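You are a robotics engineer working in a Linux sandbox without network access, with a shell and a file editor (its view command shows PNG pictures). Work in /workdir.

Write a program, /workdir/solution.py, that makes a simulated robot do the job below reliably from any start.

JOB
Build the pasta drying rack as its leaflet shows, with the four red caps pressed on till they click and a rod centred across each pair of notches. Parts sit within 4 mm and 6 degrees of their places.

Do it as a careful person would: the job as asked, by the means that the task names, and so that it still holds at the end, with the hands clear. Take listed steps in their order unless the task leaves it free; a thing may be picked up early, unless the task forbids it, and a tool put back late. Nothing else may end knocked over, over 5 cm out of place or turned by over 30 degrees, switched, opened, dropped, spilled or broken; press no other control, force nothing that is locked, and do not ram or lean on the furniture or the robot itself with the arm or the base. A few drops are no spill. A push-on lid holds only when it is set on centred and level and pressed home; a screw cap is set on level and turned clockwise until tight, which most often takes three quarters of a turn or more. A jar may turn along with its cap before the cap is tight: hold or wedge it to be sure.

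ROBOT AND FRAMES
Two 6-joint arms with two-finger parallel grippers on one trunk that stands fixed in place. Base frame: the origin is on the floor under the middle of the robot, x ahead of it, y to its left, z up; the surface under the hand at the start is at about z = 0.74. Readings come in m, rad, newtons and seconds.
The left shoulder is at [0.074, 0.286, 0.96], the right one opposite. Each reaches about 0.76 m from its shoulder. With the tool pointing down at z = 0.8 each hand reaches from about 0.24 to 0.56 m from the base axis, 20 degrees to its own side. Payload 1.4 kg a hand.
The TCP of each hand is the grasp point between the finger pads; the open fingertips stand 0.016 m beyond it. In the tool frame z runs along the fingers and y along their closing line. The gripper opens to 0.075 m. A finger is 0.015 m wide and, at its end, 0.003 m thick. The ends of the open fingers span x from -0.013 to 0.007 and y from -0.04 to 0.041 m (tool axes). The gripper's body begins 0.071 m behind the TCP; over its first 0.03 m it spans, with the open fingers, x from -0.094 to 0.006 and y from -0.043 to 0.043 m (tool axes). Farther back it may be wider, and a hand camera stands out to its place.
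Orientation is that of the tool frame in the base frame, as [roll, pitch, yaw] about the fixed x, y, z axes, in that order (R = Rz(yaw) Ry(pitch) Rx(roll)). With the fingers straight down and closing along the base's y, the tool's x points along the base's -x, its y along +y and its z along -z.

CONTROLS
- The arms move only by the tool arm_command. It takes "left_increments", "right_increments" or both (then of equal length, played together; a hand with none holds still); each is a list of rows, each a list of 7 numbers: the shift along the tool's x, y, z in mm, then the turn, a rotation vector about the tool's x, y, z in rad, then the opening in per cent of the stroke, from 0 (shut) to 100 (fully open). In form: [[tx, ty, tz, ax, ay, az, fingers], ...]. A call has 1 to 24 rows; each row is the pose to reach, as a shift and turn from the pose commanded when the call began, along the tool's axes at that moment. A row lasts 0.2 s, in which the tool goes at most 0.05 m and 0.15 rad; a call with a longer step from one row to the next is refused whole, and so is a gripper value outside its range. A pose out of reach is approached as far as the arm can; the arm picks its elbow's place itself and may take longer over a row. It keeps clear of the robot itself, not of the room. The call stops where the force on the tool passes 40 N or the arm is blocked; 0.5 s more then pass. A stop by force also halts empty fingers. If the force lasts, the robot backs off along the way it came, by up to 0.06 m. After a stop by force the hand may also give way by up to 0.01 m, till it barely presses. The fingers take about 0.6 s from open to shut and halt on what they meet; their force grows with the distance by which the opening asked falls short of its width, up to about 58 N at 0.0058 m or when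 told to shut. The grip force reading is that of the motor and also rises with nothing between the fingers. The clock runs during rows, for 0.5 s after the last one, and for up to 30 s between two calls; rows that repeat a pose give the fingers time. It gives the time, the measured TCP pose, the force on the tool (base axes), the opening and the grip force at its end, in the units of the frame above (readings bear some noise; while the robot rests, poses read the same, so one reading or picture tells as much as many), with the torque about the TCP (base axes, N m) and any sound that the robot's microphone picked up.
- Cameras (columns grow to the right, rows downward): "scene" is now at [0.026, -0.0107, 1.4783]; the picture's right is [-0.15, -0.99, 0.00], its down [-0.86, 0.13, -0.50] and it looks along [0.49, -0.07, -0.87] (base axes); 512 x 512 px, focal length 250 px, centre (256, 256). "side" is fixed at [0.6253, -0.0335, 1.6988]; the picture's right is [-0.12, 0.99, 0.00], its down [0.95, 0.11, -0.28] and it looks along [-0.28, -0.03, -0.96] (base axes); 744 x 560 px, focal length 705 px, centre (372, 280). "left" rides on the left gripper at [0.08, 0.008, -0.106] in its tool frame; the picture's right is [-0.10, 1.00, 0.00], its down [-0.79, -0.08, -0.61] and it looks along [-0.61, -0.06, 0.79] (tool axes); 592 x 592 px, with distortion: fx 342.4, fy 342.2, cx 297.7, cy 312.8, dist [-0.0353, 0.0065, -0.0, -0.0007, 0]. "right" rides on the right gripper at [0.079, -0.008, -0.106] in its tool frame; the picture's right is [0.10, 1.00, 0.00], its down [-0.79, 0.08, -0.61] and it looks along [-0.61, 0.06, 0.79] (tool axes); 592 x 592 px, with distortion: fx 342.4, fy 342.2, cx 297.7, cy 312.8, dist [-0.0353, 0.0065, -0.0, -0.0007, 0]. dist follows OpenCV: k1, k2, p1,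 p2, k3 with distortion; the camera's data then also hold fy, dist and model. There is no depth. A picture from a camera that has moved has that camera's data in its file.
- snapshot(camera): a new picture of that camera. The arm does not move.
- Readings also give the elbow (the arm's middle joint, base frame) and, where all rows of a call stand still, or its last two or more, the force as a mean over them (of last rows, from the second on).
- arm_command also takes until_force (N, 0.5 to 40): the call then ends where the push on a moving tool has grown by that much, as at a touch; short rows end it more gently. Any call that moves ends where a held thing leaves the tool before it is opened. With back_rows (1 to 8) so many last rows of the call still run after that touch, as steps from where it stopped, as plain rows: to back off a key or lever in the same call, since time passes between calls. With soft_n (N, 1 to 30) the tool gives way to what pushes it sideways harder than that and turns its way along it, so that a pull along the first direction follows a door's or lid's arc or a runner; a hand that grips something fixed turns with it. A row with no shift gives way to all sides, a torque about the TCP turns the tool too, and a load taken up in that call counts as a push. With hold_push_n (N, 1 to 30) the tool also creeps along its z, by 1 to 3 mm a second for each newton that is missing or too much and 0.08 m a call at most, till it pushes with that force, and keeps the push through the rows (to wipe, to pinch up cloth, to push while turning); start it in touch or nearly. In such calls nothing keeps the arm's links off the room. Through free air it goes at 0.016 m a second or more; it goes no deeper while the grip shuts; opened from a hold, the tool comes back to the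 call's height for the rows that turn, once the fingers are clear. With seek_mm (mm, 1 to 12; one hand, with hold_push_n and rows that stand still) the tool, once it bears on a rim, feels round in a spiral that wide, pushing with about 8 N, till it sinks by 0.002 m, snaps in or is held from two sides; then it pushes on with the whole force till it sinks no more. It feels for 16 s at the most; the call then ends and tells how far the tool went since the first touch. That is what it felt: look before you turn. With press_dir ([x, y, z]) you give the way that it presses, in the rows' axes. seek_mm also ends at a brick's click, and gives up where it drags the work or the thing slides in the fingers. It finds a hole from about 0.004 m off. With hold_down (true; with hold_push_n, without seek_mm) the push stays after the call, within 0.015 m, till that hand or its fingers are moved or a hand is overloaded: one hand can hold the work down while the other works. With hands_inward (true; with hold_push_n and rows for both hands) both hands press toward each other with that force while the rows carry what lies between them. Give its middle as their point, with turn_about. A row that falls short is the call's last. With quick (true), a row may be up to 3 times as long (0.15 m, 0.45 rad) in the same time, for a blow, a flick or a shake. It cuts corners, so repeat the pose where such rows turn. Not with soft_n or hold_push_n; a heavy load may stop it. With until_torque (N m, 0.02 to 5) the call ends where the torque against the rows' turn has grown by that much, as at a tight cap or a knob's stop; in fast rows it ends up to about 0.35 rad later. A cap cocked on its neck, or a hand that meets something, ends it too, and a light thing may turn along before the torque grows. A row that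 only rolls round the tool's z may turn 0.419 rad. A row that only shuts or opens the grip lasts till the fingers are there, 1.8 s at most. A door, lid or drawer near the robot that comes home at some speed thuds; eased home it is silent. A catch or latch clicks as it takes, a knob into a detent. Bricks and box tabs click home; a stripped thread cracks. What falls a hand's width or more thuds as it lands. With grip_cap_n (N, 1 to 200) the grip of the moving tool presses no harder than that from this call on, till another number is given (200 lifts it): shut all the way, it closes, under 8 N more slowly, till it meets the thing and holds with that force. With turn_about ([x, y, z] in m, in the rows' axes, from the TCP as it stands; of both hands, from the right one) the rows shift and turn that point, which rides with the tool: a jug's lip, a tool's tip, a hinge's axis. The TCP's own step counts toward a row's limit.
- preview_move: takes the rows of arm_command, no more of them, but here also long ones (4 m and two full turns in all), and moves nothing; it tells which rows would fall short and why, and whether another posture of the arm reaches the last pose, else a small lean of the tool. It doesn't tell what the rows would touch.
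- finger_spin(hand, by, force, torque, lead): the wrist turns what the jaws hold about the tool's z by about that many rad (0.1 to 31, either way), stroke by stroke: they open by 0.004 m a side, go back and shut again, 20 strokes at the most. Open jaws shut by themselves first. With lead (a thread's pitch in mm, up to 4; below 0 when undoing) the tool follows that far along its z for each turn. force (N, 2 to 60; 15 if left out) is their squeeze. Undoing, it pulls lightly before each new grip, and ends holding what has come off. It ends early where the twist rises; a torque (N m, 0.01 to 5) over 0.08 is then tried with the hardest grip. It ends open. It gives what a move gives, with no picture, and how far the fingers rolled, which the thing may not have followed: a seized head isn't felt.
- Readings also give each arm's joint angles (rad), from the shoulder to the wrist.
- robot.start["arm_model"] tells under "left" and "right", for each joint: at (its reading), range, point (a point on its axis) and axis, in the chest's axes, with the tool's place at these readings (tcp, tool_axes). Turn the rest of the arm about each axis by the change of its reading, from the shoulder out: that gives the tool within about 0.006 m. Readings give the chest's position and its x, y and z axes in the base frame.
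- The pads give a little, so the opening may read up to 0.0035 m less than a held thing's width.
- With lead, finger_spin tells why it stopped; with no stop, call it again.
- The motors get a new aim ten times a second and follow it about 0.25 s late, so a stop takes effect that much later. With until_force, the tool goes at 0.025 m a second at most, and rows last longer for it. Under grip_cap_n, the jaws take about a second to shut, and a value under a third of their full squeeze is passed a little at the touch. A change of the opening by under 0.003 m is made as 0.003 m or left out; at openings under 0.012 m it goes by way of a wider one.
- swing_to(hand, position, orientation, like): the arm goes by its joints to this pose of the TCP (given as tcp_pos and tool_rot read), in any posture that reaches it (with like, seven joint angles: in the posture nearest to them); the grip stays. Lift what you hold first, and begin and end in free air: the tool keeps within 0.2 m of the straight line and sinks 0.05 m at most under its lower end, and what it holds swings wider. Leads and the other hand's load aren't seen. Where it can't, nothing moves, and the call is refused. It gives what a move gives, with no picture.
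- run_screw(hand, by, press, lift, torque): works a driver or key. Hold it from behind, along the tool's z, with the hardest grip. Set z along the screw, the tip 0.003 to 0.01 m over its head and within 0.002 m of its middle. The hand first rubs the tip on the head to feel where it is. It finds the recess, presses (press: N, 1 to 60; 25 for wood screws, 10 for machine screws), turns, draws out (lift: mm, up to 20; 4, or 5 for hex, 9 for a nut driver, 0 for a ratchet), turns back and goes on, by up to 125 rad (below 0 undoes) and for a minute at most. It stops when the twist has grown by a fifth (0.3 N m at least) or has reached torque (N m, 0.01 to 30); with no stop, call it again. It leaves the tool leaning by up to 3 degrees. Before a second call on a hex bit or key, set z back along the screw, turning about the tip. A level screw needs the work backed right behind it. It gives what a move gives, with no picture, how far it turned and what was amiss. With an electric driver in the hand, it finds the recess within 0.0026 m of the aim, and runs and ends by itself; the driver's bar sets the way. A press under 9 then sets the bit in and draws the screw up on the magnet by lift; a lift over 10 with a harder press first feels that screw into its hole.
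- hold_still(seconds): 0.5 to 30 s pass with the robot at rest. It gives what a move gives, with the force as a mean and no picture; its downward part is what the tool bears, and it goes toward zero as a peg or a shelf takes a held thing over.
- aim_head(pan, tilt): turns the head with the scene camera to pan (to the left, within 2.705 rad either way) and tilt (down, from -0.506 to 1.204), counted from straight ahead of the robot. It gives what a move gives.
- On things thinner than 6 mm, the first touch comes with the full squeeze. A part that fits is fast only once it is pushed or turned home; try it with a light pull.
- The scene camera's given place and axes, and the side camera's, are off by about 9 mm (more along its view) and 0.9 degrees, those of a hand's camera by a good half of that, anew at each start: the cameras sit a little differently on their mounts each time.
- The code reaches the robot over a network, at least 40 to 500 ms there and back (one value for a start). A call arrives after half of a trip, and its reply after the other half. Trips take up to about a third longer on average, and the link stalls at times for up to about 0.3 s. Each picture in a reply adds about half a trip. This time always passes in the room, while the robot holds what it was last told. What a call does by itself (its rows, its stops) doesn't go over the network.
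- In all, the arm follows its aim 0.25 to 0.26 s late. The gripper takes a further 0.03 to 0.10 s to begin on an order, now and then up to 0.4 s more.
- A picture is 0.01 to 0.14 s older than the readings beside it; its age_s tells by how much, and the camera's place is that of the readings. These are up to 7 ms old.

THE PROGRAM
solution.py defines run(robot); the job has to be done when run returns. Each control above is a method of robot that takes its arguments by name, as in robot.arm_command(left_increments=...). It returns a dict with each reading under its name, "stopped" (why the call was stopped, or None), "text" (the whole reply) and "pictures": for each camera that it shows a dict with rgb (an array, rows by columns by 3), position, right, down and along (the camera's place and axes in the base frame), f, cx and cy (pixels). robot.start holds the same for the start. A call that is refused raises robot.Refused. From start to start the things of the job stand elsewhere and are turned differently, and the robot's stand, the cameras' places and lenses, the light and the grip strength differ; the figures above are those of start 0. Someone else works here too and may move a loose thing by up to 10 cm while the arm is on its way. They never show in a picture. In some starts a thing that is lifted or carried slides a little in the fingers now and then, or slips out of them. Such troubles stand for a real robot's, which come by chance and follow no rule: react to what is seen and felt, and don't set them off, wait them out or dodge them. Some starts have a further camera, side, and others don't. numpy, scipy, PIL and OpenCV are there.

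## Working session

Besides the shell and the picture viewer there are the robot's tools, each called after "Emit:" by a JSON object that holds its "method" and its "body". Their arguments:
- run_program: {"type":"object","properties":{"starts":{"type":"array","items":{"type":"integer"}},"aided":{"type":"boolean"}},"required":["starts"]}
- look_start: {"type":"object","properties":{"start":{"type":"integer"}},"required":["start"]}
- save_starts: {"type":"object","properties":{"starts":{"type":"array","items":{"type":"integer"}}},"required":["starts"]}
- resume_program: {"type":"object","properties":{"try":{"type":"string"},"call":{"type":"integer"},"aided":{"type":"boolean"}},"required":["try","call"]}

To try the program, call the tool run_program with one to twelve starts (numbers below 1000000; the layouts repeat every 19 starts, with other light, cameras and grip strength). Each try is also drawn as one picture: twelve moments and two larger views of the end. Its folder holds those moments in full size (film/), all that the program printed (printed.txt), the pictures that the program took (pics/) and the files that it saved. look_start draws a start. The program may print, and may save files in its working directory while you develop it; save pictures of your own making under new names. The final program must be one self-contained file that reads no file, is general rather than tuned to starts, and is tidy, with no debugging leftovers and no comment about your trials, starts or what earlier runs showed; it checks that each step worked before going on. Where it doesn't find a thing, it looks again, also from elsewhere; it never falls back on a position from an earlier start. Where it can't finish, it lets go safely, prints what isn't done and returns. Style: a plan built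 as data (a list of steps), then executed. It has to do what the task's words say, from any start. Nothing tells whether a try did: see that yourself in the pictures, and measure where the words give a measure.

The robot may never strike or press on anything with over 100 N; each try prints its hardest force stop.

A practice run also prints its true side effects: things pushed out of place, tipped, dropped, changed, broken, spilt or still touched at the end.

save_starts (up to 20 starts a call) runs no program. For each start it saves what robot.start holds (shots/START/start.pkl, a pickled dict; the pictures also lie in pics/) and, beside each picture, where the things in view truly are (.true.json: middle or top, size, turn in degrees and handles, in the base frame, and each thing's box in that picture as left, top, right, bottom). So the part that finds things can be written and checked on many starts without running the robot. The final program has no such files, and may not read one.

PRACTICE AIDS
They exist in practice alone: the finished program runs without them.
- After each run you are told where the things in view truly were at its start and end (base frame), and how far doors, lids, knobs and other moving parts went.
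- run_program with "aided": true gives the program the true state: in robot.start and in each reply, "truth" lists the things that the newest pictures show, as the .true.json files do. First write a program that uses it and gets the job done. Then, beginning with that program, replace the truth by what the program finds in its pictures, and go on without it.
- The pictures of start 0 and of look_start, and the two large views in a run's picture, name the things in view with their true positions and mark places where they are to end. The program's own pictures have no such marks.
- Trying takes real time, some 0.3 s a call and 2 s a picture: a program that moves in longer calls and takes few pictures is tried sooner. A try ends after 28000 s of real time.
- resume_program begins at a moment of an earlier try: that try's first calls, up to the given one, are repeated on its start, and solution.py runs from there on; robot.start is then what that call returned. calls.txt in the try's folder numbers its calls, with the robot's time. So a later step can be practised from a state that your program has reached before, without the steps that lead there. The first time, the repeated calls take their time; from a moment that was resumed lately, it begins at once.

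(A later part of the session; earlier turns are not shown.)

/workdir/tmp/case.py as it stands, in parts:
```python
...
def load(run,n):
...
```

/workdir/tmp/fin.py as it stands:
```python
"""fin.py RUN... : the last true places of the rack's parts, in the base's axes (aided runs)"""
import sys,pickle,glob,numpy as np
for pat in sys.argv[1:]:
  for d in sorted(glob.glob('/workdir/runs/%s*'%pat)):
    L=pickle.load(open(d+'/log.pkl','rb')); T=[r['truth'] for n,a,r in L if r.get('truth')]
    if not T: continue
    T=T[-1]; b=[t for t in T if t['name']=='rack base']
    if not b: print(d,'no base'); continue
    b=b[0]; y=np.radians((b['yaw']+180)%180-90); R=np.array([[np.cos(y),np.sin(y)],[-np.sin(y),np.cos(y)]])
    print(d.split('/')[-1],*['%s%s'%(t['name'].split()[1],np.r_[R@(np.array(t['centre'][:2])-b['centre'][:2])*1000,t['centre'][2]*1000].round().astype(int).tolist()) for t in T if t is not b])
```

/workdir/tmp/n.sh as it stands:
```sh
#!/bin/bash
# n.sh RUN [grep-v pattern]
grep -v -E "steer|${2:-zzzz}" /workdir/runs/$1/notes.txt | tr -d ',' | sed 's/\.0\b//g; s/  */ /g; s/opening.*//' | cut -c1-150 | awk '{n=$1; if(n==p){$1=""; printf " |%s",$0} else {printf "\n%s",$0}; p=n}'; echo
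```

Emit:
{"method": "run_program", "body": {"starts": [67,68,69,70,71,72,73,74,75,76,77,78], "aided": true}}

```text
start 67: the program ran to its end; ended at 1202 s after 711 calls; force stops 0; side effects: none; picture: runs/032_start67/film.png
truly, at the start (base frame, m): rack base middle [0.429, -0.016, 0.754], turned -89.0 degrees; rack post middle [0.377, -0.243, 0.848], turned -80.0 degrees; rack post middle [0.428, -0.234, 0.848], turned -80.0 degrees; rack post middle [0.479, -0.225, 0.848], turned -80.0 degrees; rack post middle [0.531, -0.217, 0.848], turned -80.0 degrees; notched rail middle [0.298, -0.023, 0.751], turned -87.0 degrees; notched rail middle [0.225, -0.023, 0.751], turned -82.0 degrees; drying rod middle [0.409, 0.282, 0.758], turned -94.0 degrees; drying rod middle [0.407, 0.255, 0.758], turned -94.0 degrees; drying rod middle [0.405, 0.228, 0.758], turned -94.0 degrees; drying rod middle [0.402, 0.201, 0.758], turned -94.0 degrees; drying rod middle [0.4, 0.174, 0.758], turned -94.0 degrees; drying rod middle [0.398, 0.147, 0.758], turned -94.0 degrees; post cap middle [0.185, -0.222, 0.75], turned 160.0 degrees; post cap middle [0.323, -0.237, 0.75], turned -3.0 degrees; post cap middle [0.555, 0.048, 0.75], turned 77.0 degrees
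truly, at the end (base frame, m): rack base middle [0.429, -0.016, 0.754], turned -89.0 degrees; rack post middle [0.48, 0.094, 0.849], turned -48.0 degrees; rack post middle [0.482, -0.126, 0.849], turned -69.0 degrees; rack post middle [0.376, 0.094, 0.85], turned -37.0 degrees; rack post middle [0.378, -0.127, 0.849], turned -56.0 degrees; notched rail middle [0.481, -0.016, 0.929], turned -90.0 degrees; notched rail middle [0.377, -0.016, 0.929], turned -90.0 degrees; drying rod middle [0.43, -0.099, 0.935], turned -90.0 degrees; drying rod middle [0.429, -0.066, 0.935], turned -90.0 degrees; drying rod middle [0.429, -0.032, 0.935], turned -90.0 degrees; drying rod middle [0.428, 0.001, 0.935], turned -90.0 degrees; drying rod middle [0.429, 0.033, 0.935], turned -90.0 degrees; drying rod middle [0.428, 0.067, 0.935], turned -90.0 degrees; post cap middle [0.378, -0.127, 0.951], turned -133.0 degrees; post cap middle [0.482, -0.126, 0.951], turned -2.0 degrees; post cap middle [0.376, 0.094, 0.951], turned 84.0 degrees

start 68: the program ran to its end; ended at 1044 s after 719 calls; force stops 0; side effects: none; picture: runs/032_start68/film.png
truly, at the start (base frame, m): rack base middle [0.474, -0.08, 0.754], turned -93.0 degrees; rack post middle [0.335, -0.286, 0.848], turned -105.0 degrees; rack post middle [0.385, -0.299, 0.848], turned -105.0 degrees; rack post middle [0.435, -0.312, 0.848], turned -105.0 degrees; rack post middle [0.486, -0.326, 0.848], turned -105.0 degrees; notched rail middle [0.347, -0.068, 0.751], turned -93.0 degrees; notched rail middle [0.269, 0.002, 0.751], turned -73.0 degrees; drying rod middle [0.48, 0.227, 0.758], turned -99.0 degrees; drying rod middle [0.476, 0.201, 0.758], turned -99.0 degrees; drying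 rod middle [0.472, 0.174, 0.758], turned -99.0 degrees; drying rod middle [0.468, 0.147, 0.758], turned -99.0 degrees; drying rod middle [0.464, 0.121, 0.758], turned -99.0 degrees; drying rod middle [0.459, 0.094, 0.758], turned -99.0 degrees; post cap middle [0.579, -0.274, 0.75], turned -132.0 degrees; post cap middle [0.617, -0.344, 0.75], turned -108.0 degrees; post cap middle [0.241, -0.278, 0.75], turned -96.0 degrees
truly, at the end (base frame, m): rack base middle [0.474, -0.08, 0.754], turned -93.0 degrees; rack post middle [0.531, 0.028, 0.849], turned -68.0 degrees; rack post middle [0.521, -0.192, 0.849], turned -88.0 degrees; rack post middle [0.427, 0.033, 0.849], turned -68.0 degrees; rack post middle [0.417, -0.188, 0.849], turned -87.0 degrees; notched rail middle [0.526, -0.083, 0.929], turned -93.0 degrees; notched rail middle [0.422, -0.078, 0.929], turned -93.0 degrees; drying rod middle [0.474, -0.064, 0.935], turned -93.0 degrees; drying rod middle [0.475, -0.031, 0.935], turned -93.0 degrees; drying rod middle [0.473, -0.097, 0.935], turned -93.0 degrees; drying rod middle [0.47, -0.13, 0.935], turned -93.0 degrees; drying rod middle [0.47, -0.163, 0.935], turned -93.0 degrees; drying rod middle [0.477, 0.003, 0.935], turned -93.0 degrees; post cap middle [0.521, -0.192, 0.951], turned -125.0 degrees; post cap middle [0.427, 0.033, 0.951], turned -62.0 degrees; post cap middle [0.417, -0.188, 0.951], turned -128.0 degrees
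fit the near rail: the rail is not where it was

start 69: the program ran to its end; ended at 1432 s after 831 calls; force stops 0; side effects: none; picture: runs/032_start69/film.png
truly, at the start (base frame, m): rack base middle [0.432, -0.034, 0.754], turned -89.0 degrees; rack post middle [0.37, -0.227, 0.848], turned -85.0 degrees; rack post middle [0.422, -0.223, 0.848], turned -85.0 degrees; rack post middle [0.474, -0.219, 0.848], turned -85.0 degrees; rack post middle [0.526, -0.215, 0.848], turned -85.0 degrees; notched rail middle [0.318, -0.025, 0.751], turned -85.0 degrees; notched rail middle [0.221, -0.008, 0.751], turned -80.0 degrees; drying rod middle [0.345, 0.291, 0.758], turned -94.0 degrees; drying rod middle [0.343, 0.264, 0.758], turned -94.0 degrees; drying rod middle [0.341, 0.237, 0.758], turned -94.0 degrees; drying rod middle [0.339, 0.21, 0.758], turned -94.0 degrees; drying rod middle [0.337, 0.183, 0.758], turned -94.0 degrees; drying rod middle [0.335, 0.156, 0.758], turned -94.0 degrees; post cap middle [0.205, -0.207, 0.75], turned 5.0 degrees; post cap middle [0.545, -0.051, 0.75], turned -143.0 degrees; post cap middle [0.305, -0.288, 0.75], turned 130.0 degrees
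truly, at the end (base frame, m): rack base middle [0.432, -0.033, 0.754], turned -89.0 degrees; rack post middle [0.483, 0.077, 0.849], turned -56.0 degrees; rack post middle [0.486, -0.143, 0.849], turned -85.0 degrees; rack post middle [0.379, 0.075, 0.85], turned -45.0 degrees; rack post middle [0.381, -0.144, 0.849], turned -67.0 degrees; notched rail middle [0.484, -0.033, 0.929], turned -89.0 degrees; notched rail middle [0.38, -0.034, 0.929], turned -89.0 degrees; drying rod middle [0.433, -0.116, 0.935], turned -89.0 degrees; drying rod middle [0.433, -0.083, 0.935], turned -89.0 degrees; drying rod middle [0.431, -0.05, 0.935], turned -89.0 degrees; drying rod middle [0.431, -0.017, 0.935], turned -89.0 degrees; drying rod middle [0.431, 0.015, 0.935], turned -89.0 degrees; drying rod middle [0.431, 0.049, 0.935], turned -89.0 degrees; post cap middle [0.381, -0.144, 0.951], turned -43.0 degrees; post cap middle [0.379, 0.075, 0.951], turned -173.0 degrees; post cap middle [0.486, -0.143, 0.951], turned 100.0 degrees
fit the near left cap: the fingers are not round the cap

start 70: the program ran to its end; ended at 1022 s after 665 calls; force stops 0; side effects: none; picture: runs/032_start70/film.png
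truly, at the start (base frame, m): rack base middle [0.491, -0.08, 0.754], turned -93.0 degrees; rack post middle [0.381, -0.273, 0.848], turned -88.0 degrees; rack post middle [0.433, -0.271, 0.848], turned -88.0 degrees; rack post middle [0.485, -0.269, 0.848], turned -88.0 degrees; rack post middle [0.537, -0.267, 0.848], turned -88.0 degrees; notched rail middle [0.369, -0.048, 0.751], turned -84.0 degrees; notched rail middle [0.256, -0.11, 0.751], turned -76.0 degrees; drying rod middle [0.473, 0.241, 0.758], turned -88.0 degrees; drying rod middle [0.474, 0.214, 0.758], turned -88.0 degrees; drying rod middle [0.475, 0.187, 0.758], turned -88.0 degrees; drying rod middle [0.476, 0.16, 0.758], turned -88.0 degrees; drying rod middle [0.477, 0.133, 0.758], turned -88.0 degrees; drying rod middle [0.478, 0.106, 0.758], turned -88.0 degrees; post cap middle [0.675, -0.317, 0.75], turned 54.0 degrees; post cap middle [0.532, -0.333, 0.75], turned -170.0 degrees; post cap middle [0.438, -0.35, 0.75], turned 11.0 degrees
truly, at the end (base frame, m): rack base middle [0.491, -0.08, 0.754], turned -93.0 degrees; rack post middle [0.549, 0.028, 0.849], turned -62.0 degrees; rack post middle [0.537, -0.192, 0.849], turned -92.0 degrees; rack post middle [0.445, 0.033, 0.849], turned -62.0 degrees; rack post middle [0.433, -0.186, 0.849], turned -82.0 degrees; notched rail middle [0.543, -0.082, 0.929], turned -93.0 degrees; notched rail middle [0.439, -0.076, 0.929], turned -93.0 degrees; drying rod middle [0.49, -0.063, 0.935], turned -93.0 degrees; drying rod middle [0.492, -0.03, 0.935], turned -93.0 degrees; drying rod middle [0.494, 0.003, 0.935], turned -94.0 degrees; drying rod middle [0.49, -0.095, 0.935], turned -93.0 degrees; drying rod middle [0.487, -0.162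, 0.935], turned -93.0 degrees; drying rod middle [0.488, -0.129, 0.935], turned -93.0 degrees; post cap middle [0.433, -0.186, 0.951], turned 100.0 degrees; post cap middle [0.549, 0.028, 0.951], turned -144.0 degrees; post cap middle [0.537, -0.192, 0.951], turned 36.0 degrees

start 71: the program ran to its end; ended at 994 s after 674 calls; force stops 0; side effects: none; picture: runs/032_start71/film.png
truly, at the start (base frame, m): rack base middle [0.457, -0.018, 0.754], turned -89.0 degrees; rack post middle [0.381, -0.202, 0.848], turned -92.0 degrees; rack post middle [0.433, -0.203, 0.848], turned -92.0 degrees; rack post middle [0.485, -0.204, 0.848], turned -92.0 degrees; rack post middle [0.537, -0.206, 0.848], turned -92.0 degrees; notched rail middle [0.355, -0.03, 0.751], turned -90.0 degrees; notched rail middle [0.252, -0.053, 0.751], turned -88.0 degrees; drying rod middle [0.46, 0.278, 0.758], turned -90.0 degrees; drying rod middle [0.46, 0.251, 0.758], turned -90.0 degrees; drying rod middle [0.46, 0.224, 0.758], turned -90.0 degrees; drying rod middle [0.46, 0.197, 0.758], turned -90.0 degrees; drying rod middle [0.46, 0.17, 0.758], turned -90.0 degrees; drying rod middle [0.46, 0.143, 0.758], turned -90.0 degrees; post cap middle [0.504, -0.298, 0.75], turned -55.0 degrees; post cap middle [0.552, -0.263, 0.75], turned -63.0 degrees; post cap middle [0.281, -0.256, 0.75], turned -38.0 degrees
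truly, at the end (base frame, m): rack base middle [0.457, -0.018, 0.754], turned -89.0 degrees; rack post middle [0.508, 0.093, 0.849], turned -72.0 degrees; rack post middle [0.51, -0.127, 0.849], turned -72.0 degrees; rack post middle [0.404, 0.092, 0.849], turned -52.0 degrees; rack post middle [0.406, -0.128, 0.849], turned -72.0 degrees; notched rail middle [0.509, -0.018, 0.929], turned -89.0 degrees; notched rail middle [0.405, -0.018, 0.929], turned -89.0 degrees; drying rod middle [0.457, -0.1, 0.935], turned -90.0 degrees; drying rod middle [0.457, -0.068, 0.935], turned -90.0 degrees; drying rod middle [0.457, -0.035, 0.935], turned -90.0 degrees; drying rod middle [0.457, -0.001, 0.935], turned -90.0 degrees; drying rod middle [0.456, 0.031, 0.935], turned -90.0 degrees; drying rod middle [0.456, 0.065, 0.935], turned -90.0 degrees; post cap middle [0.51, -0.127, 0.951], turned -25.0 degrees; post cap middle [0.404, 0.092, 0.951], turned -24.0 degrees; post cap middle [0.508, 0.093, 0.951], turned 1.0 degrees

start 72: the program ran to its end; ended at 1335 s after 848 calls; force stops 0; side effects: none; picture: runs/032_start72/film.png
truly, at the start (base frame, m): rack base middle [0.475, -0.08, 0.754], turned -90.0 degrees; rack post middle [0.416, -0.258, 0.848], turned -91.0 degrees; rack post middle [0.468, -0.259, 0.848], turned -91.0 degrees; rack post middle [0.52, -0.261, 0.848], turned -91.0 degrees; rack post middle [0.572, -0.262, 0.848], turned -91.0 degrees; notched rail middle [0.381, -0.055, 0.751], turned -90.0 degrees; notched rail middle [0.327, -0.029, 0.751], turned -89.0 degrees; drying rod middle [0.456, 0.237, 0.758], turned -85.0 degrees; drying rod middle [0.459, 0.21, 0.758], turned -85.0 degrees; drying rod middle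 [0.461, 0.183, 0.758], turned -85.0 degrees; drying rod middle [0.463, 0.157, 0.758], turned -85.0 degrees; drying rod middle [0.466, 0.13, 0.758], turned -85.0 degrees; drying rod middle [0.468, 0.103, 0.758], turned -85.0 degrees; post cap middle [0.59, -0.106, 0.75], turned 160.0 degrees; post cap middle [0.553, -0.333, 0.75], turned 87.0 degrees; post cap middle [0.304, -0.31, 0.75], turned -21.0 degrees
truly, at the end (base frame, m): rack base middle [0.465, -0.191, 0.754], turned -99.0 degrees; rack post middle [0.535, -0.09, 0.849], turned -63.0 degrees; rack post middle [0.499, -0.308, 0.85], turned -90.0 degrees; rack post middle [0.431, -0.074, 0.849], turned -65.0 degrees; rack post middle [0.396, -0.291, 0.849], turned -89.0 degrees; notched rail middle [0.517, -0.2, 0.929], turned -100.0 degrees; notched rail middle [0.414, -0.182, 0.929], turned -99.0 degrees; drying rod middle [0.471, -0.141, 0.935], turned -100.0 degrees; drying rod middle [0.479, -0.11, 0.935], turned -100.0 degrees; drying rod middle [0.468, -0.174, 0.935], turned 80.0 degrees; drying rod middle [0.457, -0.239, 0.935], turned -99.0 degrees; drying rod middle [0.451, -0.273, 0.935], turned -100.0 degrees; drying rod middle [0.462, -0.207, 0.935], turned -100.0 degrees; post cap middle [0.499, -0.308, 0.951], turned 151.0 degrees; post cap middle [0.535, -0.09, 0.951], turned 93.0 degrees; post cap middle [0.431, -0.074, 0.951], turned -39.0 degrees
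fit the near rail: the rail is not where it was
fit the rod 2: something is in the way of the right hand
fit the rod 2: something is in the way of the right hand
fit the rod 2: the rack is not where it was
check the rack: not in place: rod 1

start 73: the program ran to its end; ended at 1023 s after 742 calls; force stops 0; side effects: none; picture: runs/032_start73/film.png
truly, at the start (base frame, m): rack base middle [0.473, -0.136, 0.754], turned -89.0 degrees; rack post middle [0.386, -0.354, 0.848], turned -91.0 degrees; rack post middle [0.438, -0.355, 0.848], turned -91.0 degrees; rack post middle [0.49, -0.356, 0.848], turned -91.0 degrees; rack post middle [0.542, -0.357, 0.848], turned -91.0 degrees; notched rail middle [0.36, -0.115, 0.751], turned -95.0 degrees; notched rail middle [0.273, -0.131, 0.751], turned -101.0 degrees; drying rod middle [0.369, 0.186, 0.758], turned -79.0 degrees; drying rod middle [0.374, 0.16, 0.758], turned -79.0 degrees; drying rod middle [0.38, 0.133, 0.758], turned -79.0 degrees; drying rod middle [0.385, 0.107, 0.758], turned -79.0 degrees; drying rod middle [0.39, 0.08, 0.758], turned -79.0 degrees; drying rod middle [0.395, 0.054, 0.758], turned -79.0 degrees; post cap middle [0.302, -0.39, 0.75], turned 176.0 degrees; post cap middle [0.61, -0.207, 0.75], turned 100.0 degrees; post cap middle [0.366, -0.271, 0.75], turned 163.0 degrees
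truly, at the end (base frame, m): rack base middle [0.473, -0.136, 0.754], turned -89.0 degrees; rack post middle [0.524, -0.026, 0.849], turned -49.0 degrees; rack post middle [0.527, -0.246, 0.849], turned -70.0 degrees; rack post middle [0.42, -0.027, 0.849], turned -39.0 degrees; rack post middle [0.423, -0.247, 0.849], turned -70.0 degrees; notched rail middle [0.526, -0.135, 0.929], turned -89.0 degrees; notched rail middle [0.422, -0.137, 0.929], turned -90.0 degrees; drying rod middle [0.472, -0.053, 0.935], turned -89.0 degrees; drying rod middle [0.472, -0.087, 0.935], turned -89.0 degrees; drying rod middle [0.473, -0.12, 0.935], turned -89.0 degrees; drying rod middle [0.474, -0.152, 0.935], turned -89.0 degrees; drying rod middle [0.474, -0.186, 0.935], turned -89.0 degrees; drying rod middle [0.475, -0.219, 0.935], turned -89.0 degrees; post cap middle [0.524, -0.026, 0.951], turned -81.0 degrees; post cap middle [0.527, -0.246, 0.951], turned -29.0 degrees; post cap middle [0.423, -0.247, 0.951], turned 15.0 degrees
find the parts: the base is not seen well enough

start 74: the program ran to its end; ended at 1134 s after 637 calls; force stops 0; side effects: none; picture: runs/032_start74/film.png
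truly, at the start (base frame, m): rack base middle [0.489, -0.068, 0.754], turned -88.0 degrees; rack post middle [0.371, -0.262, 0.848], turned -90.0 degrees; rack post middle [0.423, -0.261, 0.848], turned -90.0 degrees; rack post middle [0.475, -0.261, 0.848], turned -90.0 degrees; rack post middle [0.527, -0.261, 0.848], turned -90.0 degrees; notched rail middle [0.355, -0.051, 0.751], turned -85.0 degrees; notched rail middle [0.285, -0.024, 0.751], turned -86.0 degrees; drying rod middle [0.445, 0.242, 0.758], turned -91.0 degrees; drying rod middle [0.444, 0.215, 0.758], turned -91.0 degrees; drying rod middle [0.444, 0.188, 0.758], turned -91.0 degrees; drying rod middle [0.443, 0.161, 0.758], turned -91.0 degrees; drying rod middle [0.442, 0.134, 0.758], turned -91.0 degrees; drying rod middle [0.442, 0.107, 0.758], turned -91.0 degrees; post cap middle [0.389, -0.346, 0.75], turned 66.0 degrees; post cap middle [0.626, -0.215, 0.75], turned -39.0 degrees; post cap middle [0.664, -0.297, 0.75], turned 6.0 degrees
truly, at the end (base frame, m): rack base middle [0.489, -0.068, 0.754], turned -88.0 degrees; rack post middle [0.537, 0.044, 0.849], turned -66.0 degrees; rack post middle [0.544, -0.176, 0.85], turned -86.0 degrees; rack post middle [0.433, 0.04, 0.849], turned -55.0 degrees; rack post middle [0.441, -0.18, 0.849], turned -76.0 degrees; notched rail middle [0.541, -0.066, 0.929], turned -88.0 degrees; notched rail middle [0.437, -0.07, 0.929], turned -88.0 degrees; drying rod middle [0.486, -0.019, 0.935], turned -88.0 degrees; drying rod middle [0.487, -0.051, 0.935], turned -88.0 degrees; drying rod middle [0.486, 0.015, 0.935], turned -88.0 degrees; drying rod middle [0.489, -0.084, 0.935], turned -88.0 degrees; drying rod middle [0.492, -0.151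, 0.935], turned -88.0 degrees; drying rod middle [0.49, -0.117, 0.935], turned -88.0 degrees; post cap middle [0.544, -0.176, 0.951], turned 89.0 degrees; post cap middle [0.433, 0.04, 0.951], turned -33.0 degrees; post cap middle [0.441, -0.179, 0.951], turned 18.0 degrees

start 75: the program ran to its end; ended at 1110 s after 740 calls; force stops 0; side effects: none; picture: runs/032_start75/film.png
truly, at the start (base frame, m): rack base middle [0.506, -0.077, 0.754], turned -90.0 degrees; rack post middle [0.367, -0.255, 0.848], turned -93.0 degrees; rack post middle [0.419, -0.257, 0.848], turned -93.0 degrees; rack post middle [0.471, -0.26, 0.848], turned -93.0 degrees; rack post middle [0.523, -0.262, 0.848], turned -93.0 degrees; notched rail middle [0.367, -0.081, 0.751], turned -87.0 degrees; notched rail middle [0.279, -0.084, 0.751], turned -86.0 degrees; drying rod middle [0.516, 0.228, 0.758], turned -100.0 degrees; drying rod middle [0.511, 0.201, 0.758], turned -100.0 degrees; drying rod middle [0.507, 0.174, 0.758], turned -100.0 degrees; drying rod middle [0.502, 0.148, 0.758], turned -100.0 degrees; drying rod middle [0.497, 0.121, 0.758], turned -100.0 degrees; drying rod middle [0.493, 0.095, 0.758], turned -100.0 degrees; post cap middle [0.237, -0.313, 0.75], turned 158.0 degrees; post cap middle [0.32, -0.341, 0.75], turned 125.0 degrees; post cap middle [0.602, -0.119, 0.75], turned 89.0 degrees
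truly, at the end (base frame, m): rack base middle [0.506, -0.078, 0.754], turned -90.0 degrees; rack post middle [0.557, 0.033, 0.849], turned -80.0 degrees; rack post middle [0.559, -0.187, 0.849], turned -78.0 degrees; rack post middle [0.454, 0.032, 0.849], turned -56.0 degrees; rack post middle [0.455, -0.188, 0.849], turned -79.0 degrees; notched rail middle [0.558, -0.078, 0.929], turned -90.0 degrees; notched rail middle [0.455, -0.078, 0.929], turned -90.0 degrees; drying rod middle [0.504, -0.062, 0.935], turned -90.0 degrees; drying rod middle [0.504, -0.094, 0.935], turned -89.0 degrees; drying rod middle [0.505, -0.029, 0.935], turned -90.0 degrees; drying rod middle [0.507, -0.127, 0.935], turned -89.0 degrees; drying rod middle [0.508, -0.161, 0.935], turned -90.0 degrees; drying rod middle [0.505, 0.004, 0.935], turned -90.0 degrees; post cap middle [0.455, -0.188, 0.951], turned -101.0 degrees; post cap middle [0.454, 0.032, 0.951], turned 121.0 degrees; post cap middle [0.559, -0.187, 0.951], turned 110.0 degrees
check the rack: not in place: rod 4

start 76: the program ran to its end; ended at 974 s after 750 calls; force stops 0; side effects: none; picture: runs/032_start76/film.png
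truly, at the start (base frame, m): rack base middle [0.454, -0.064, 0.754], turned -90.0 degrees; rack post middle [0.373, -0.328, 0.848], turned -80.0 degrees; rack post middle [0.424, -0.318, 0.848], turned -80.0 degrees; rack post middle [0.475, -0.309, 0.848], turned -80.0 degrees; rack post middle [0.526, -0.299, 0.848], turned -80.0 degrees; notched rail middle [0.352, -0.084, 0.751], turned -91.0 degrees; notched rail middle [0.258, -0.04, 0.751], turned -77.0 degrees; drying rod middle [0.418, 0.234, 0.758], turned -95.0 degrees; drying rod middle [0.416, 0.207, 0.758], turned -95.0 degrees; drying rod middle [0.413, 0.18, 0.758], turned -95.0 degrees; drying rod middle [0.411, 0.153, 0.758], turned -95.0 degrees; drying rod middle [0.409, 0.126, 0.758], turned -95.0 degrees; drying rod middle [0.406, 0.099, 0.758], turned -95.0 degrees; post cap middle [0.233, -0.236, 0.75], turned 161.0 degrees; post cap middle [0.282, -0.227, 0.75], turned 61.0 degrees; post cap middle [0.249, -0.303, 0.75], turned 89.0 degrees
truly, at the end (base frame, m): rack base middle [0.454, -0.064, 0.754], turned -90.0 degrees; rack post middle [0.505, 0.046, 0.85], turned -31.0 degrees; rack post middle [0.507, -0.173, 0.849], turned -60.0 degrees; rack post middle [0.401, 0.046, 0.849], turned -40.0 degrees; rack post middle [0.402, -0.174, 0.849], turned -60.0 degrees; notched rail middle [0.506, -0.064, 0.929], turned -90.0 degrees; notched rail middle [0.402, -0.064, 0.929], turned -90.0 degrees; drying rod middle [0.452, -0.081, 0.935], turned -90.0 degrees; drying rod middle [0.452, -0.048, 0.935], turned -90.0 degrees; drying rod middle [0.452, -0.015, 0.935], turned -90.0 degrees; drying rod middle [0.454, -0.147, 0.935], turned -90.0 degrees; drying rod middle [0.455,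 -0.114, 0.935], turned -90.0 degrees; drying rod middle [0.453, 0.019, 0.935], turned -90.0 degrees; post cap middle [0.401, 0.046, 0.951], turned -143.0 degrees; post cap middle [0.505, 0.046, 0.951], turned 101.0 degrees; post cap middle [0.507, -0.173, 0.951], turned 32.0 degrees

start 77: the program ran to its end; ended at 1142 s after 719 calls; force stops 0; side effects: none; picture: runs/032_start77/film.png
truly, at the start (base frame, m): rack base middle [0.503, -0.074, 0.754], turned -93.0 degrees; rack post middle [0.398, -0.263, 0.848], turned -98.0 degrees; rack post middle [0.449, -0.27, 0.848], turned -98.0 degrees; rack post middle [0.501, -0.277, 0.848], turned -98.0 degrees; rack post middle [0.552, -0.285, 0.848], turned -98.0 degrees; notched rail middle [0.364, -0.095, 0.751], turned -87.0 degrees; notched rail middle [0.3, -0.078, 0.751], turned -93.0 degrees; drying rod middle [0.339, 0.228, 0.758], turned -84.0 degrees; drying rod middle [0.342, 0.201, 0.758], turned -84.0 degrees; drying rod middle [0.345, 0.175, 0.758], turned -84.0 degrees; drying rod middle [0.347, 0.148, 0.758], turned -84.0 degrees; drying rod middle [0.35, 0.121, 0.758], turned -84.0 degrees; drying rod middle [0.353, 0.094, 0.758], turned -84.0 degrees; post cap middle [0.655, -0.306, 0.75], turned 180.0 degrees; post cap middle [0.277, -0.255, 0.75], turned -63.0 degrees; post cap middle [0.308, -0.31, 0.75], turned -79.0 degrees
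truly, at the end (base frame, m): rack base middle [0.503, -0.074, 0.754], turned -93.0 degrees; rack post middle [0.56, 0.034, 0.849], turned -70.0 degrees; rack post middle [0.549, -0.186, 0.849], turned -92.0 degrees; rack post middle [0.456, 0.039, 0.849], turned -68.0 degrees; rack post middle [0.445, -0.181, 0.849], turned -81.0 degrees; notched rail middle [0.555, -0.077, 0.929], turned -93.0 degrees; notched rail middle [0.451, -0.071, 0.929], turned -93.0 degrees; drying rod middle [0.506, 0.009, 0.935], turned -93.0 degrees; drying rod middle [0.504, -0.024, 0.935], turned -93.0 degrees; drying rod middle [0.504, -0.057, 0.935], turned -93.0 degrees; drying rod middle [0.503, -0.091, 0.935], turned -93.0 degrees; drying rod middle [0.501, -0.124, 0.935], turned -93.0 degrees; drying rod middle [0.499, -0.157, 0.935], turned -92.0 degrees; post cap middle [0.456, 0.039, 0.951], turned -132.0 degrees; post cap middle [0.56, 0.034, 0.951], turned -25.0 degrees; post cap middle [0.445, -0.181, 0.951], turned 33.0 degrees
fit the near rail: the right arm was stopped: stopped in row 6 (right hand): the held thing left the tool; the commanded pose is now the measured one
fit the near left cap: the cap is not where it was

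start 78: the program ran to its end; ended at 1101 s after 695 calls; force stops 0; side effects: none; picture: runs/032_start78/film.png
truly, at the start (base frame, m): rack base middle [0.466, -0.072, 0.754], turned -90.0 degrees; rack post middle [0.437, -0.259, 0.848], turned -84.0 degrees; rack post middle [0.488, -0.254, 0.848], turned -84.0 degrees; rack post middle [0.54, -0.248, 0.848], turned -84.0 degrees; rack post middle [0.592, -0.243, 0.848], turned -84.0 degrees; notched rail middle [0.352, -0.069, 0.751], turned -94.0 degrees; notched rail middle [0.268, 0.017, 0.751], turned 74.0 degrees; drying rod middle [0.464, 0.227, 0.758], turned -92.0 degrees; drying rod middle [0.463, 0.2, 0.758], turned -92.0 degrees; drying rod middle [0.463, 0.173, 0.758], turned -92.0 degrees; drying rod middle [0.462, 0.146, 0.758], turned -92.0 degrees; drying rod middle [0.461, 0.119, 0.758], turned -92.0 degrees; drying rod middle [0.46, 0.092, 0.758], turned -92.0 degrees; post cap middle [0.266, -0.285, 0.75], turned 94.0 degrees; post cap middle [0.632, -0.187, 0.75], turned 74.0 degrees; post cap middle [0.376, -0.292, 0.75], turned 168.0 degrees
truly, at the end (base frame, m): rack base middle [0.466, -0.072, 0.754], turned -90.0 degrees; rack post middle [0.518, 0.038, 0.849], turned -57.0 degrees; rack post middle [0.517, -0.182, 0.849], turned -86.0 degrees; rack post middle [0.414, 0.038, 0.849], turned -45.0 degrees; rack post middle [0.413, -0.182, 0.85], turned -76.0 degrees; notched rail middle [0.517, -0.072, 0.929], turned -90.0 degrees; notched rail middle [0.414, -0.072, 0.929], turned 90.0 degrees; drying rod middle [0.465, -0.056, 0.935], turned -90.0 degrees; drying rod middle [0.465, -0.022, 0.935], turned -90.0 degrees; drying rod middle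 [0.465, -0.088, 0.935], turned -90.0 degrees; drying rod middle [0.465, -0.122, 0.935], turned -90.0 degrees; drying rod middle [0.465, -0.155, 0.935], turned -90.0 degrees; drying rod middle [0.466, 0.01, 0.935], turned -90.0 degrees; post cap middle [0.414, 0.038, 0.951], turned 63.0 degrees; post cap middle [0.413, -0.182, 0.951], turned 91.0 degrees; post cap middle [0.517, -0.182, 0.951], turned -175.0 degrees
```

```bash
cd /workdir; python3 tmp/s.py 032; python3 tmp/fin.py 032
```

```text
032_start67 last 20 t ('1202', '223.2') pecks {} X {11: 2, 12: 1, 19: 3} 2[36]lay 2[65]lay 5[177]slid[5, 0, 8, 0, -13, 0] 12[427]lay 13[510]slid[0, 0, 6, -1, 86, 2]
032_start68 last 20 t ('1044', '235.2') pecks {6: 2} X {} 1[36]lay 8[274]lay 
    8[278] TROUBLE fit the near rail the rail is not where it was 8[288]lay
032_start69 last 20 t ('1432', '244.7') pecks {3: 2, 6: 5} X {} 1[36]lay 1[67]lay 2[93]lay 2[120]lay 3[164]slid[-3, 0, 2, -2, 29, -4] 8[376]lay 
    11[540] TROUBLE fit the near left cap the fingers are not round the cap
032_start70 last 20 t ('1022', '218.2') pecks {5: 2, 6: 2} X {6: 1, 18: 1, 19: 1} 8[232]lay 9[333]blocked
032_start71 last 20 t ('994.3', '184.6') pecks {4: 2} X {12: 1} 8[227]lay
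032_start72 last 20 t ('1335', '270.2') pecks {4: 4, 5: 2, 6: 2} X {14: 1} 1[36]lay 
    8[348] TROUBLE fit the near rail the rail is not where it was 8[358]lay 9[444]blocked 9[446]blocked 9[448]blocked 9[450]blocked 
    14[610] TROUBLE fit the rod 2 something is in the way of the right hand 
    14[612] TROUBLE fit the rod 2 something is in the way of the right hand 14[615]slid[2, 0, 7, -1, 207, 1] 
    14[615] TROUBLE fit the rod 2 the rack is not where it was 
    19[809] TROUBLE check the rack not in place: rod 1
032_start73 last 20 t ('1023', '198.2') pecks {3: 2} X {6: 1, 8: 1} 
    0[36] TROUBLE find the parts the base is not seen well enough 1[72]lay 8[305]lay
032_start74 last 20 t ('1133', '176') pecks {5: 2} X {17: 1, 19: 1} 8[221]lay 9[318]blocked
032_start75 last 20 t ('1110', '221.2') pecks {4: 2, 6: 2} X {4: 1, 14: 1, 19: 1} 1[36]lay 8[275]lay 9[383]blocked 
    19[716] TROUBLE check the rack not in place: rod 4
032_start76 last 20 t ('973.5', '194.9') pecks {3: 2, 4: 2, 5: 2, 6: 3, 18: 2} X {} 8[305]lay
032_start77 last 20 t ('1142', '225.2') pecks {4: 2, 5: 2, 6: 2, 16: 2} X {19: 1} 8[283]lay 
    8[300] TROUBLE fit the near rail the right arm was stopped: stopped in row 6 (right hand): the held thing left the tool; the commanded pose is now the measured one 
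    11[418] TROUBLE fit the near left cap the cap is not where it was 16[607]slid[1, 0, 1, 0, 201, -1] 17[644]slid[-1, 0, 0, -1, 134, -3]
032_start78 last 20 t ('1101', '209.1') pecks {3: 2, 5: 2, 18: 2} X {4: 1, 12: 1} 1[36]lay 8[265]lay
032_start67 post[53, 109, 849] post[51, -111, 849] post[-51, 111, 850] post[-53, -110, 849] rail[52, -1, 929] rail[-52, 1, 929] rod[0, -83, 935] rod[-1, -50, 935] rod[0, -16, 935] rod[-1, 17, 935] rod[1, 49, 935] rod[0, 83, 935] cap[-53, -110, 951] cap[51, -111, 951] cap[-51, 111, 951]
032_start68 post[51, 111, 849] post[53, -109, 849] post[-53, 110, 849] post[-51, -111, 849] rail[52, 0, 929] rail[-52, -1, 929] rod[-1, 16, 935] rod[-2, 49, 935] rod[0, -17, 935] rod[-1, -50, 935] rod[0, -83, 935] rod[-1, 83, 935] cap[53, -109, 951] cap[-53, 110, 951] cap[-51, -111, 951]
032_start69 post[53, 109, 849] post[52, -111, 849] post[-51, 109, 850] post[-53, -110, 849] rail[52, -1, 929] rail[-52, 0, 929] rod[0, -83, 935] rod[0, -50, 935] rod[-1, -17, 935] rod[-1, 16, 935] rod[0, 48, 935] rod[0, 82, 935] cap[-53, -110, 951] cap[-51, 109, 951] cap[52, -111, 951]
032_start70 post[52, 111, 849] post[52, -109, 849] post[-52, 110, 849] post[-52, -109, 849] rail[52, 1, 929] rail[-52, 1, 929] rod[-2, 17, 935] rod[-2, 50, 935] rod[-1, 83, 935] rod[0, -15, 935] rod[0, -82, 935] rod[0, -49, 935] cap[-52, -109, 951] cap[52, 111, 951] cap[52, -109, 951]
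032_start71 post[53, 110, 849] post[51, -110, 849] post[-51, 111, 849] post[-53, -109, 849] rail[52, -1, 929] rail[-52, 1, 929] rod[-1, -82, 935] rod[-1, -50, 935] rod[0, -17, 935] rod[0, 17, 935] rod[0, 49, 935] rod[0, 83, 935] cap[51, -110, 951] cap[-51, 111, 951] cap[53, 110, 951]
032_start72 post[53, 111, 849] post[52, -110, 850] post[-52, 110, 849] post[-53, -110, 849] rail[53, -1, 929] rail[-52, 1, 929] rod[-2, 50, 935] rod[1, 82, 935] rod[0, 17, 935] rod[0, -49, 935] rod[-1, -83, 935] rod[0, -16, 935] cap[52, -110, 951] cap[53, 111, 951] cap[-52, 110, 951]
032_start73 post[53, 109, 849] post[52, -111, 849] post[-51, 110, 849] post[-52, -110, 849] rail[53, 0, 929] rail[-51, 0, 929] rod[0, 83, 935] rod[0, 49, 935] rod[0, 16, 935] rod[1, -16, 935] rod[0, -50, 935] rod[1, -83, 935] cap[53, 109, 951] cap[52, -111, 951] cap[-52, -110, 951]
032_start74 post[52, 110, 849] post[51, -110, 850] post[-52, 110, 849] post[-52, -110, 849] rail[52, 0, 929] rail[-52, 0, 929] rod[-1, 49, 935] rod[-1, 17, 935] rod[0, 83, 935] rod[-1, -16, 935] rod[0, -83, 935] rod[-1, -49, 935] cap[51, -110, 951] cap[-52, 110, 951] cap[-52, -109, 951]
032_start75 post[51, 111, 849] post[53, -109, 849] post[-52, 110, 849] post[-51, -110, 849] rail[52, 0, 929] rail[-51, 0, 929] rod[-2, 16, 935] rod[-2, -16, 935] rod[-1, 49, 935] rod[1, -49, 935] rod[2, -83, 935] rod[-1, 82, 935] cap[-51, -110, 951] cap[-52, 110, 951] cap[53, -109, 951]
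032_start76 post[51, 110, 850] post[53, -109, 849] post[-53, 110, 849] post[-52, -110, 849] rail[52, 0, 929] rail[-52, 0, 929] rod[-2, -17, 935] rod[-2, 16, 935] rod[-2, 49, 935] rod[0, -83, 935] rod[1, -50, 935] rod[-1, 83, 935] cap[-53, 110, 951] cap[51, 110, 951] cap[53, -109, 951]
032_start77 post[51, 111, 849] post[52, -109, 849] post[-53, 110, 849] post[-52, -110, 849] rail[52, 0, 929] rail[-52, 0, 929] rod[-1, 83, 935] rod[-2, 50, 935] rod[0, 17, 935] rod[1, -17, 935] rod[1, -50, 935] rod[0, -83, 935] cap[-53, 110, 951] cap[51, 111, 951] cap[-52, -110, 951]
032_start78 post[52, 110, 849] post[51, -110, 849] post[-52, 110, 849] post[-53, -110, 850] rail[51, 0, 929] rail[-52, 0, 929] rod[-1, 16, 935] rod[-1, 50, 935] rod[-1, -16, 935] rod[-1, -50, 935] rod[-1, -83, 935] rod[0, 82, 935] cap[-52, 110, 951] cap[-53, -110, 951] cap[51, -110, 951]
```

```bash
cd /workdir; bash tmp/n.sh 032_start72 | awk -F'[][]' '$2>575 && $2<660' | cut -c1-220
```

```text
[579] rack oooooooo..o | load True [0 -0 0.1 0.1 0.1 -0.9]
[581] rack oooooooo..o | load True [-0.1 0 0.1 -1.1 -0.3 -0.1] | miss [[1 -0.6 14.3] [1 -1.1 14.8]]
[583] rack oooooooo..o | load True [0 -0 -0.1 -0.7 0.9 0.2] | miss [[0.4 0.6 9.9] [0.4 1.3 10]]
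[585] rack oooooooo..o | load True [-0.1 0 0.1 0.7 -0.2 -0.4] | miss [[-0.5 -0.4 4.9] [-0.5 -0.1 5.1]]
[587] rack oooooooo..o | load True [-0 0 0.1 0.3 0.2 -0.3] | miss [[0.1 -0.3 -1.7] [0.1 -0 -2.3]]
[589] rack oooooooo..o | load True [0 0 -0.1 1.1 0.7 -0.4] | entered [[-0.3 -0.5 1.9] [-0.3 -0.3 1.4]] | truth rod[0.7 0.3 -0.4]
[592] rack oooooooo..oo | left [[-0.1 -0.4 0.1] [-0.1 -0.4 -0.2]] | truth rod[0.9 0.4 -0.2] | ===== 14 fit the rod 2 clock 871.5 cpu 159.3 | choice right -0.61 [461.5 170.7 758.6] tilt 24 spin 0.17 end
[598] miss [[0 -1.3 6.6]]
[600] miss [[0.6 -1 -2.1]]
[603] at grasp [0.3 -0.5 -0.5]
[604] shut 10.5 [0.4 -0.4 -1.8]
[606] load True [0.1 -0 -0 1.6 0.4 1.6] 
[610] TROUBLE fit the rod 2 something is in the way of the right hand
[612] TROUBLE fit the rod 2 something is in the way of the right hand
[615] rack XXXXXXXXXXXX | load True [2.1 -0.1 6.9 -0.6 207.4 0.9] | TROUBLE fit the rod 2 the rack is not where it was
[625] guess [483.6 -66.3 768.3 0.3 -0.3 44.2] [488.2 -96.5 768.5 -0 0.8 -121.9] 0.3346 | guess [470 -170 768 0 0 -104.7] [477.9 -178.3 767.7 0.5 1 -120] 0.9444 | truth base[0 -0 0]
[630] rack oooooooooooo | load True [-0.2 -0 0.2 -0.6 0.8 1.9]
[632] rack oooooooooooo | load True [0 -0 -0 -0.6 -1.2 1.4] | miss [[-0.8 0.7 9] [-0.7 1.5 8.3]]
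[634] rack oooooooooooo | load True [0.1 -0 0.1 -0.4 -0.5 0.1] | miss [[0.2 -0.7 3.4] [0.1 -1.4 3.6]]
[636] rack oooooooooooo | load True [0.1 -0 0 -0.5 0.5 0.4] | miss [[-0.2 -1 -2.7] [-0.2 -1.2 -2.9]]
[638] rack oooooooooooo | load True [0 0 -0.1 0.6 0.3 0] | miss [[-0.4 -0.5 7.8] [-0.4 -0.5 7.6]]
[640] rack oooooooooooo | load True [0 -0 -0.1 0.4 -0.7 -0] | miss [[-0.6 0.6 4.2] [-0.6 0.8 5]]
[642] rack oooooooooooo | load True [0 0 -0 0.6 0.4 -0.2] | miss [[-0.8 0.7 0.7] [-0.8 0.7 1.5]]
[644] rack oooooooooooo | load True [0 0 0 0 -0.1 0.1] | miss [[-0.1 0.4 -2.6] [-0.2 -0 -2.4]]
[646] rack oooooooooooo | load True [0 0 0 0.9 -0.1 -0.5] | entered [[-0.1 0.5 1.4] [-0.1 0.4 1.2]] | truth rod[0.4 -0.3 1.2]
[649] rack ooooooooooooo | left [[0 0.2 0.2] [0 0.1 -0.3]] | truth rod[0.6 -0.8 -0.2] | ===== 15 fit the rod 3 clock 978.2 cpu 184 | choice right -0.54 [469.3 116.6 757.5] tilt 20 spin 0.17 end
[655] miss [[-0.9 2.4 10.1]]
[657] miss [[-1 -2.1 1.3]]
[659] miss [[0.7 0.3 0.4]]
```

View /workdir/runs/032_start72/film.png

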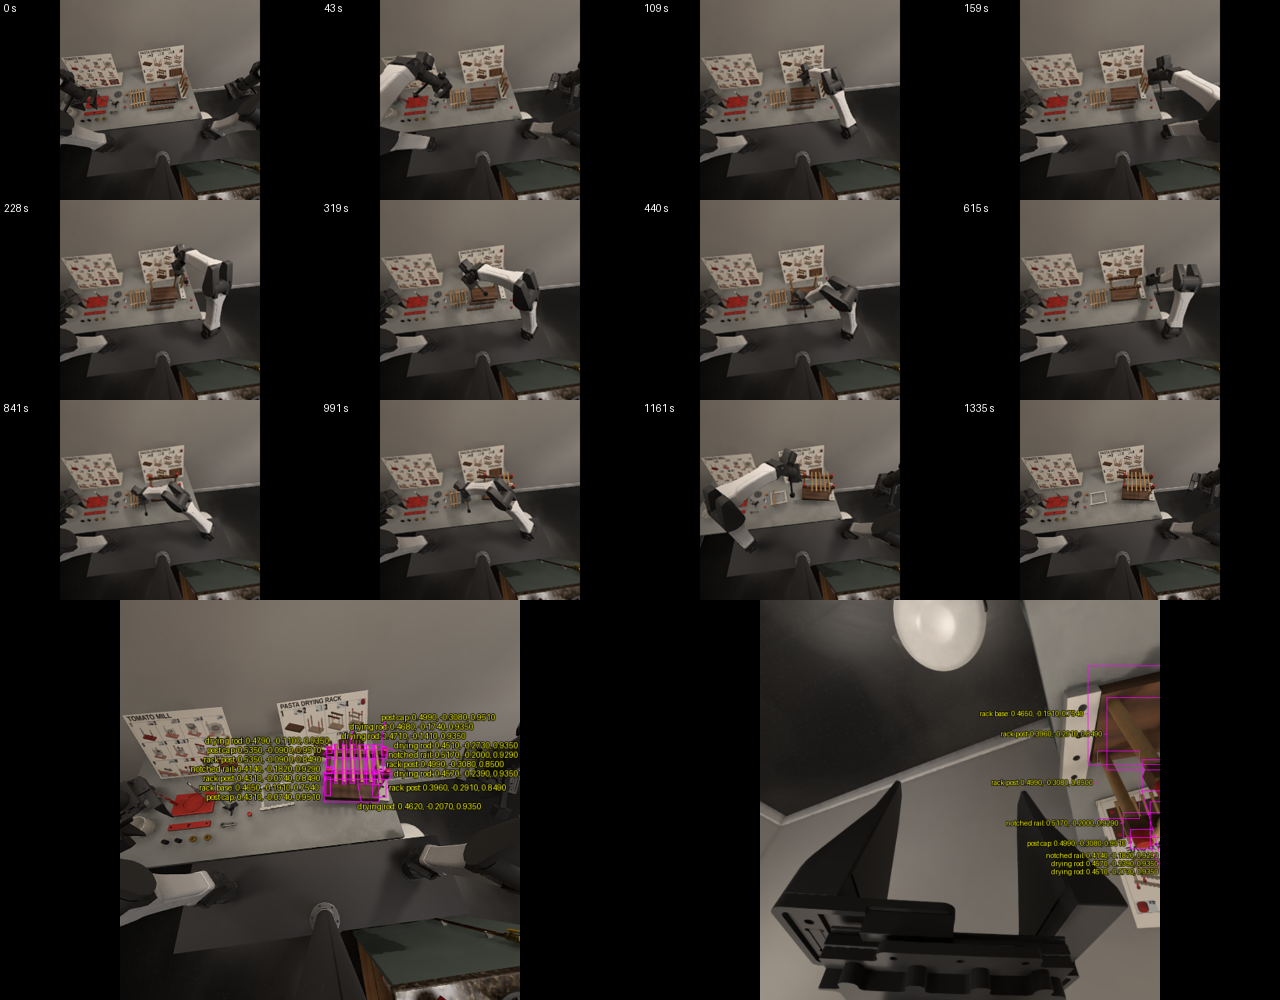

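```bash
cd /workdir; export OMP_NUM_THREADS=1; cat > tmp/t.py <<'E'
import pickle,numpy as np
np.set_printoptions(precision=3,suppress=True,linewidth=200)
log=pickle.load(open('/workdir/runs/032_start72/log.pkl','rb'))
for k in range(604,627):
    n,a,r=log[k]
    print(k,n,[ (kk,len(v)) for kk,v in a.items() if 'incr' in kk], r.get('clock'), np.array(r.get('right_tcp_pos',[])), np.array(r.get('right_tool_rot',[])), r.get('right_force'), r.get('right_opening'), r.get('stopped'), [l for l in r['text'].splitlines() if not l.startswith(('left','right','clock','chest','head'))][:3] if n!='snapshot' else '')
    if 'truth' in r and n=='snapshot':
        T=r['truth']; T=T['things'] if isinstance(T,dict) else T
        print('     ',[(x['name'],np.round(x['centre'],3).tolist(),x['yaw']) for x in T if 'base' in x['name'] or 'block' in x['name'] or 'stand' in x['name']], set(x['name'] for x in T))
E
python3 tmp/t.py
```

```text
604 arm_command [('right_increments', 3)] 889.4 [0.39  0.134 0.763] [2.962 0.342 3.07 ] [0.5, 0.6, 2.7] 0.0105 None ['stops so far: 4']
605 arm_command [('right_increments', 10)] 892.1 [0.39  0.134 0.805] [2.967 0.337 3.075] [2.8, 4.7, -2.0] 0.0105 None ['stops so far: 4']
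606 snapshot [] None [] [] None None None 
      [('rack base', [0.475, -0.08, 0.754], -90.0)] {'post cap', 'notched rail', 'rack base', 'drying rod', 'rack post'}
607 arm_command [('right_increments', 8)] 894.9 [0.397 0.12  0.966] [2.74  0.402 2.997] [-1.0, -1.2, -1.3] 0.0105 None ['stops so far: 4']
608 arm_command [('right_increments', 10)] 897.6 [ 0.429 -0.008  1.003] [2.915 0.585 3.129] [2.9, 4.4, 0.7] 0.0105 None ['stops so far: 4']
609 arm_command [('right_increments', 7)] 899.7 [ 0.412 -0.115  0.987] [2.998 0.433 3.037] [1.7, 3.6, 3.0] 0.0105 None ['stops so far: 4']
610 arm_command [('right_increments', 4)] 901.2 [ 0.413 -0.111  0.988] [2.981 0.436 3.04 ] [2.0, 2.4, 0.8] 0.0105 None ['stops so far: 4']
611 arm_command [('right_increments', 6)] 903.2 [ 0.412 -0.108  0.982] [-3.091  0.443  3.131] [-2.0, 1.3, 0.0] 0.0105 None ['stops so far: 4']
612 arm_command [('right_increments', 4)] 904.7 [ 0.412 -0.103  0.982] [-3.114  0.449  3.128] [-1.6, -1.0, -0.3] 0.0105 None ['stops so far: 4']
613 arm_command [('right_increments', 7)] 906.9 [ 0.415 -0.125  1.022] [2.803 0.306 2.953] [2.6, 2.4, 0.2] 0.0102 None ['stops so far: 4']
614 arm_command [('right_increments', 8)] 909.2 [ 0.402 -0.136  0.976] [2.723 0.328 2.899] [3.6, 1.4, 2.7] 0.0105 None ['stops so far: 4']
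615 snapshot [] None [] [] None None None 
      [('rack base', [0.465, -0.19, 0.754], -99.0)] {'post cap', 'notched rail', 'rack base', 'drying rod', 'rack post'}
616 arm_command [('right_increments', 21)] 916.7 [ 0.24  -0.438  1.042] [3.134 0.206 2.484] [-0.6, 0.4, -1.7] 0.0105 None ['stops so far: 4']
617 arm_command [('left_increments', 24)] 922.2 [ 0.24  -0.439  1.043] [3.134 0.208 2.484] [0.2, -0.1, -1.2] 0.0105 None ['stops so far: 4']
618 arm_command [('left_increments', 3)] 923.5 [ 0.24  -0.439  1.043] [3.134 0.208 2.484] [0.5, 1.0, -1.8] 0.0105 None ['stops so far: 4']
619 snapshot [] None [] [] None None None 
      [('rack base', [0.465, -0.191, 0.754], -99.0)] {'post cap', 'notched rail', 'rack base', 'drying rod', 'rack post'}
620 arm_command [('left_increments', 8)] 926.2 [ 0.24  -0.439  1.043] [3.134 0.208 2.484] [0.9, 0.9, -0.9] 0.0105 None ['stops so far: 4']
621 snapshot [] None [] [] None None None 
      [('rack base', [0.465, -0.191, 0.754], -99.0)] {'post cap', 'notched rail', 'rack base', 'drying rod', 'rack post'}
622 arm_command [('left_increments', 10)] 929.2 [ 0.24  -0.439  1.043] [3.135 0.209 2.484] [-0.2, 0.4, -1.5] 0.0105 None ['stops so far: 4']
623 snapshot [] None [] [] None None None 
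      [('rack base', [0.465, -0.191, 0.754], -99.0)] {'post cap', 'notched rail', 'rack base', 'drying rod', 'rack post'}
624 arm_command [('left_increments', 7)] 931.6 [ 0.24  -0.439  1.043] [3.135 0.209 2.484] [-0.1, 0.2, -1.5] 0.0105 None ['stops so far: 4']
625 snapshot [] None [] [] None None None 
      [('rack base', [0.465, -0.191, 0.754], -99.0)] {'post cap', 'notched rail', 'rack base', 'drying rod', 'rack post'}
626 arm_command [('left_increments', 19)] 939.3 [ 0.24  -0.439  1.044] [3.137 0.212 2.484] [0.1, -0.9, -1.6] 0.0105 None ['stops so far: 4']
```

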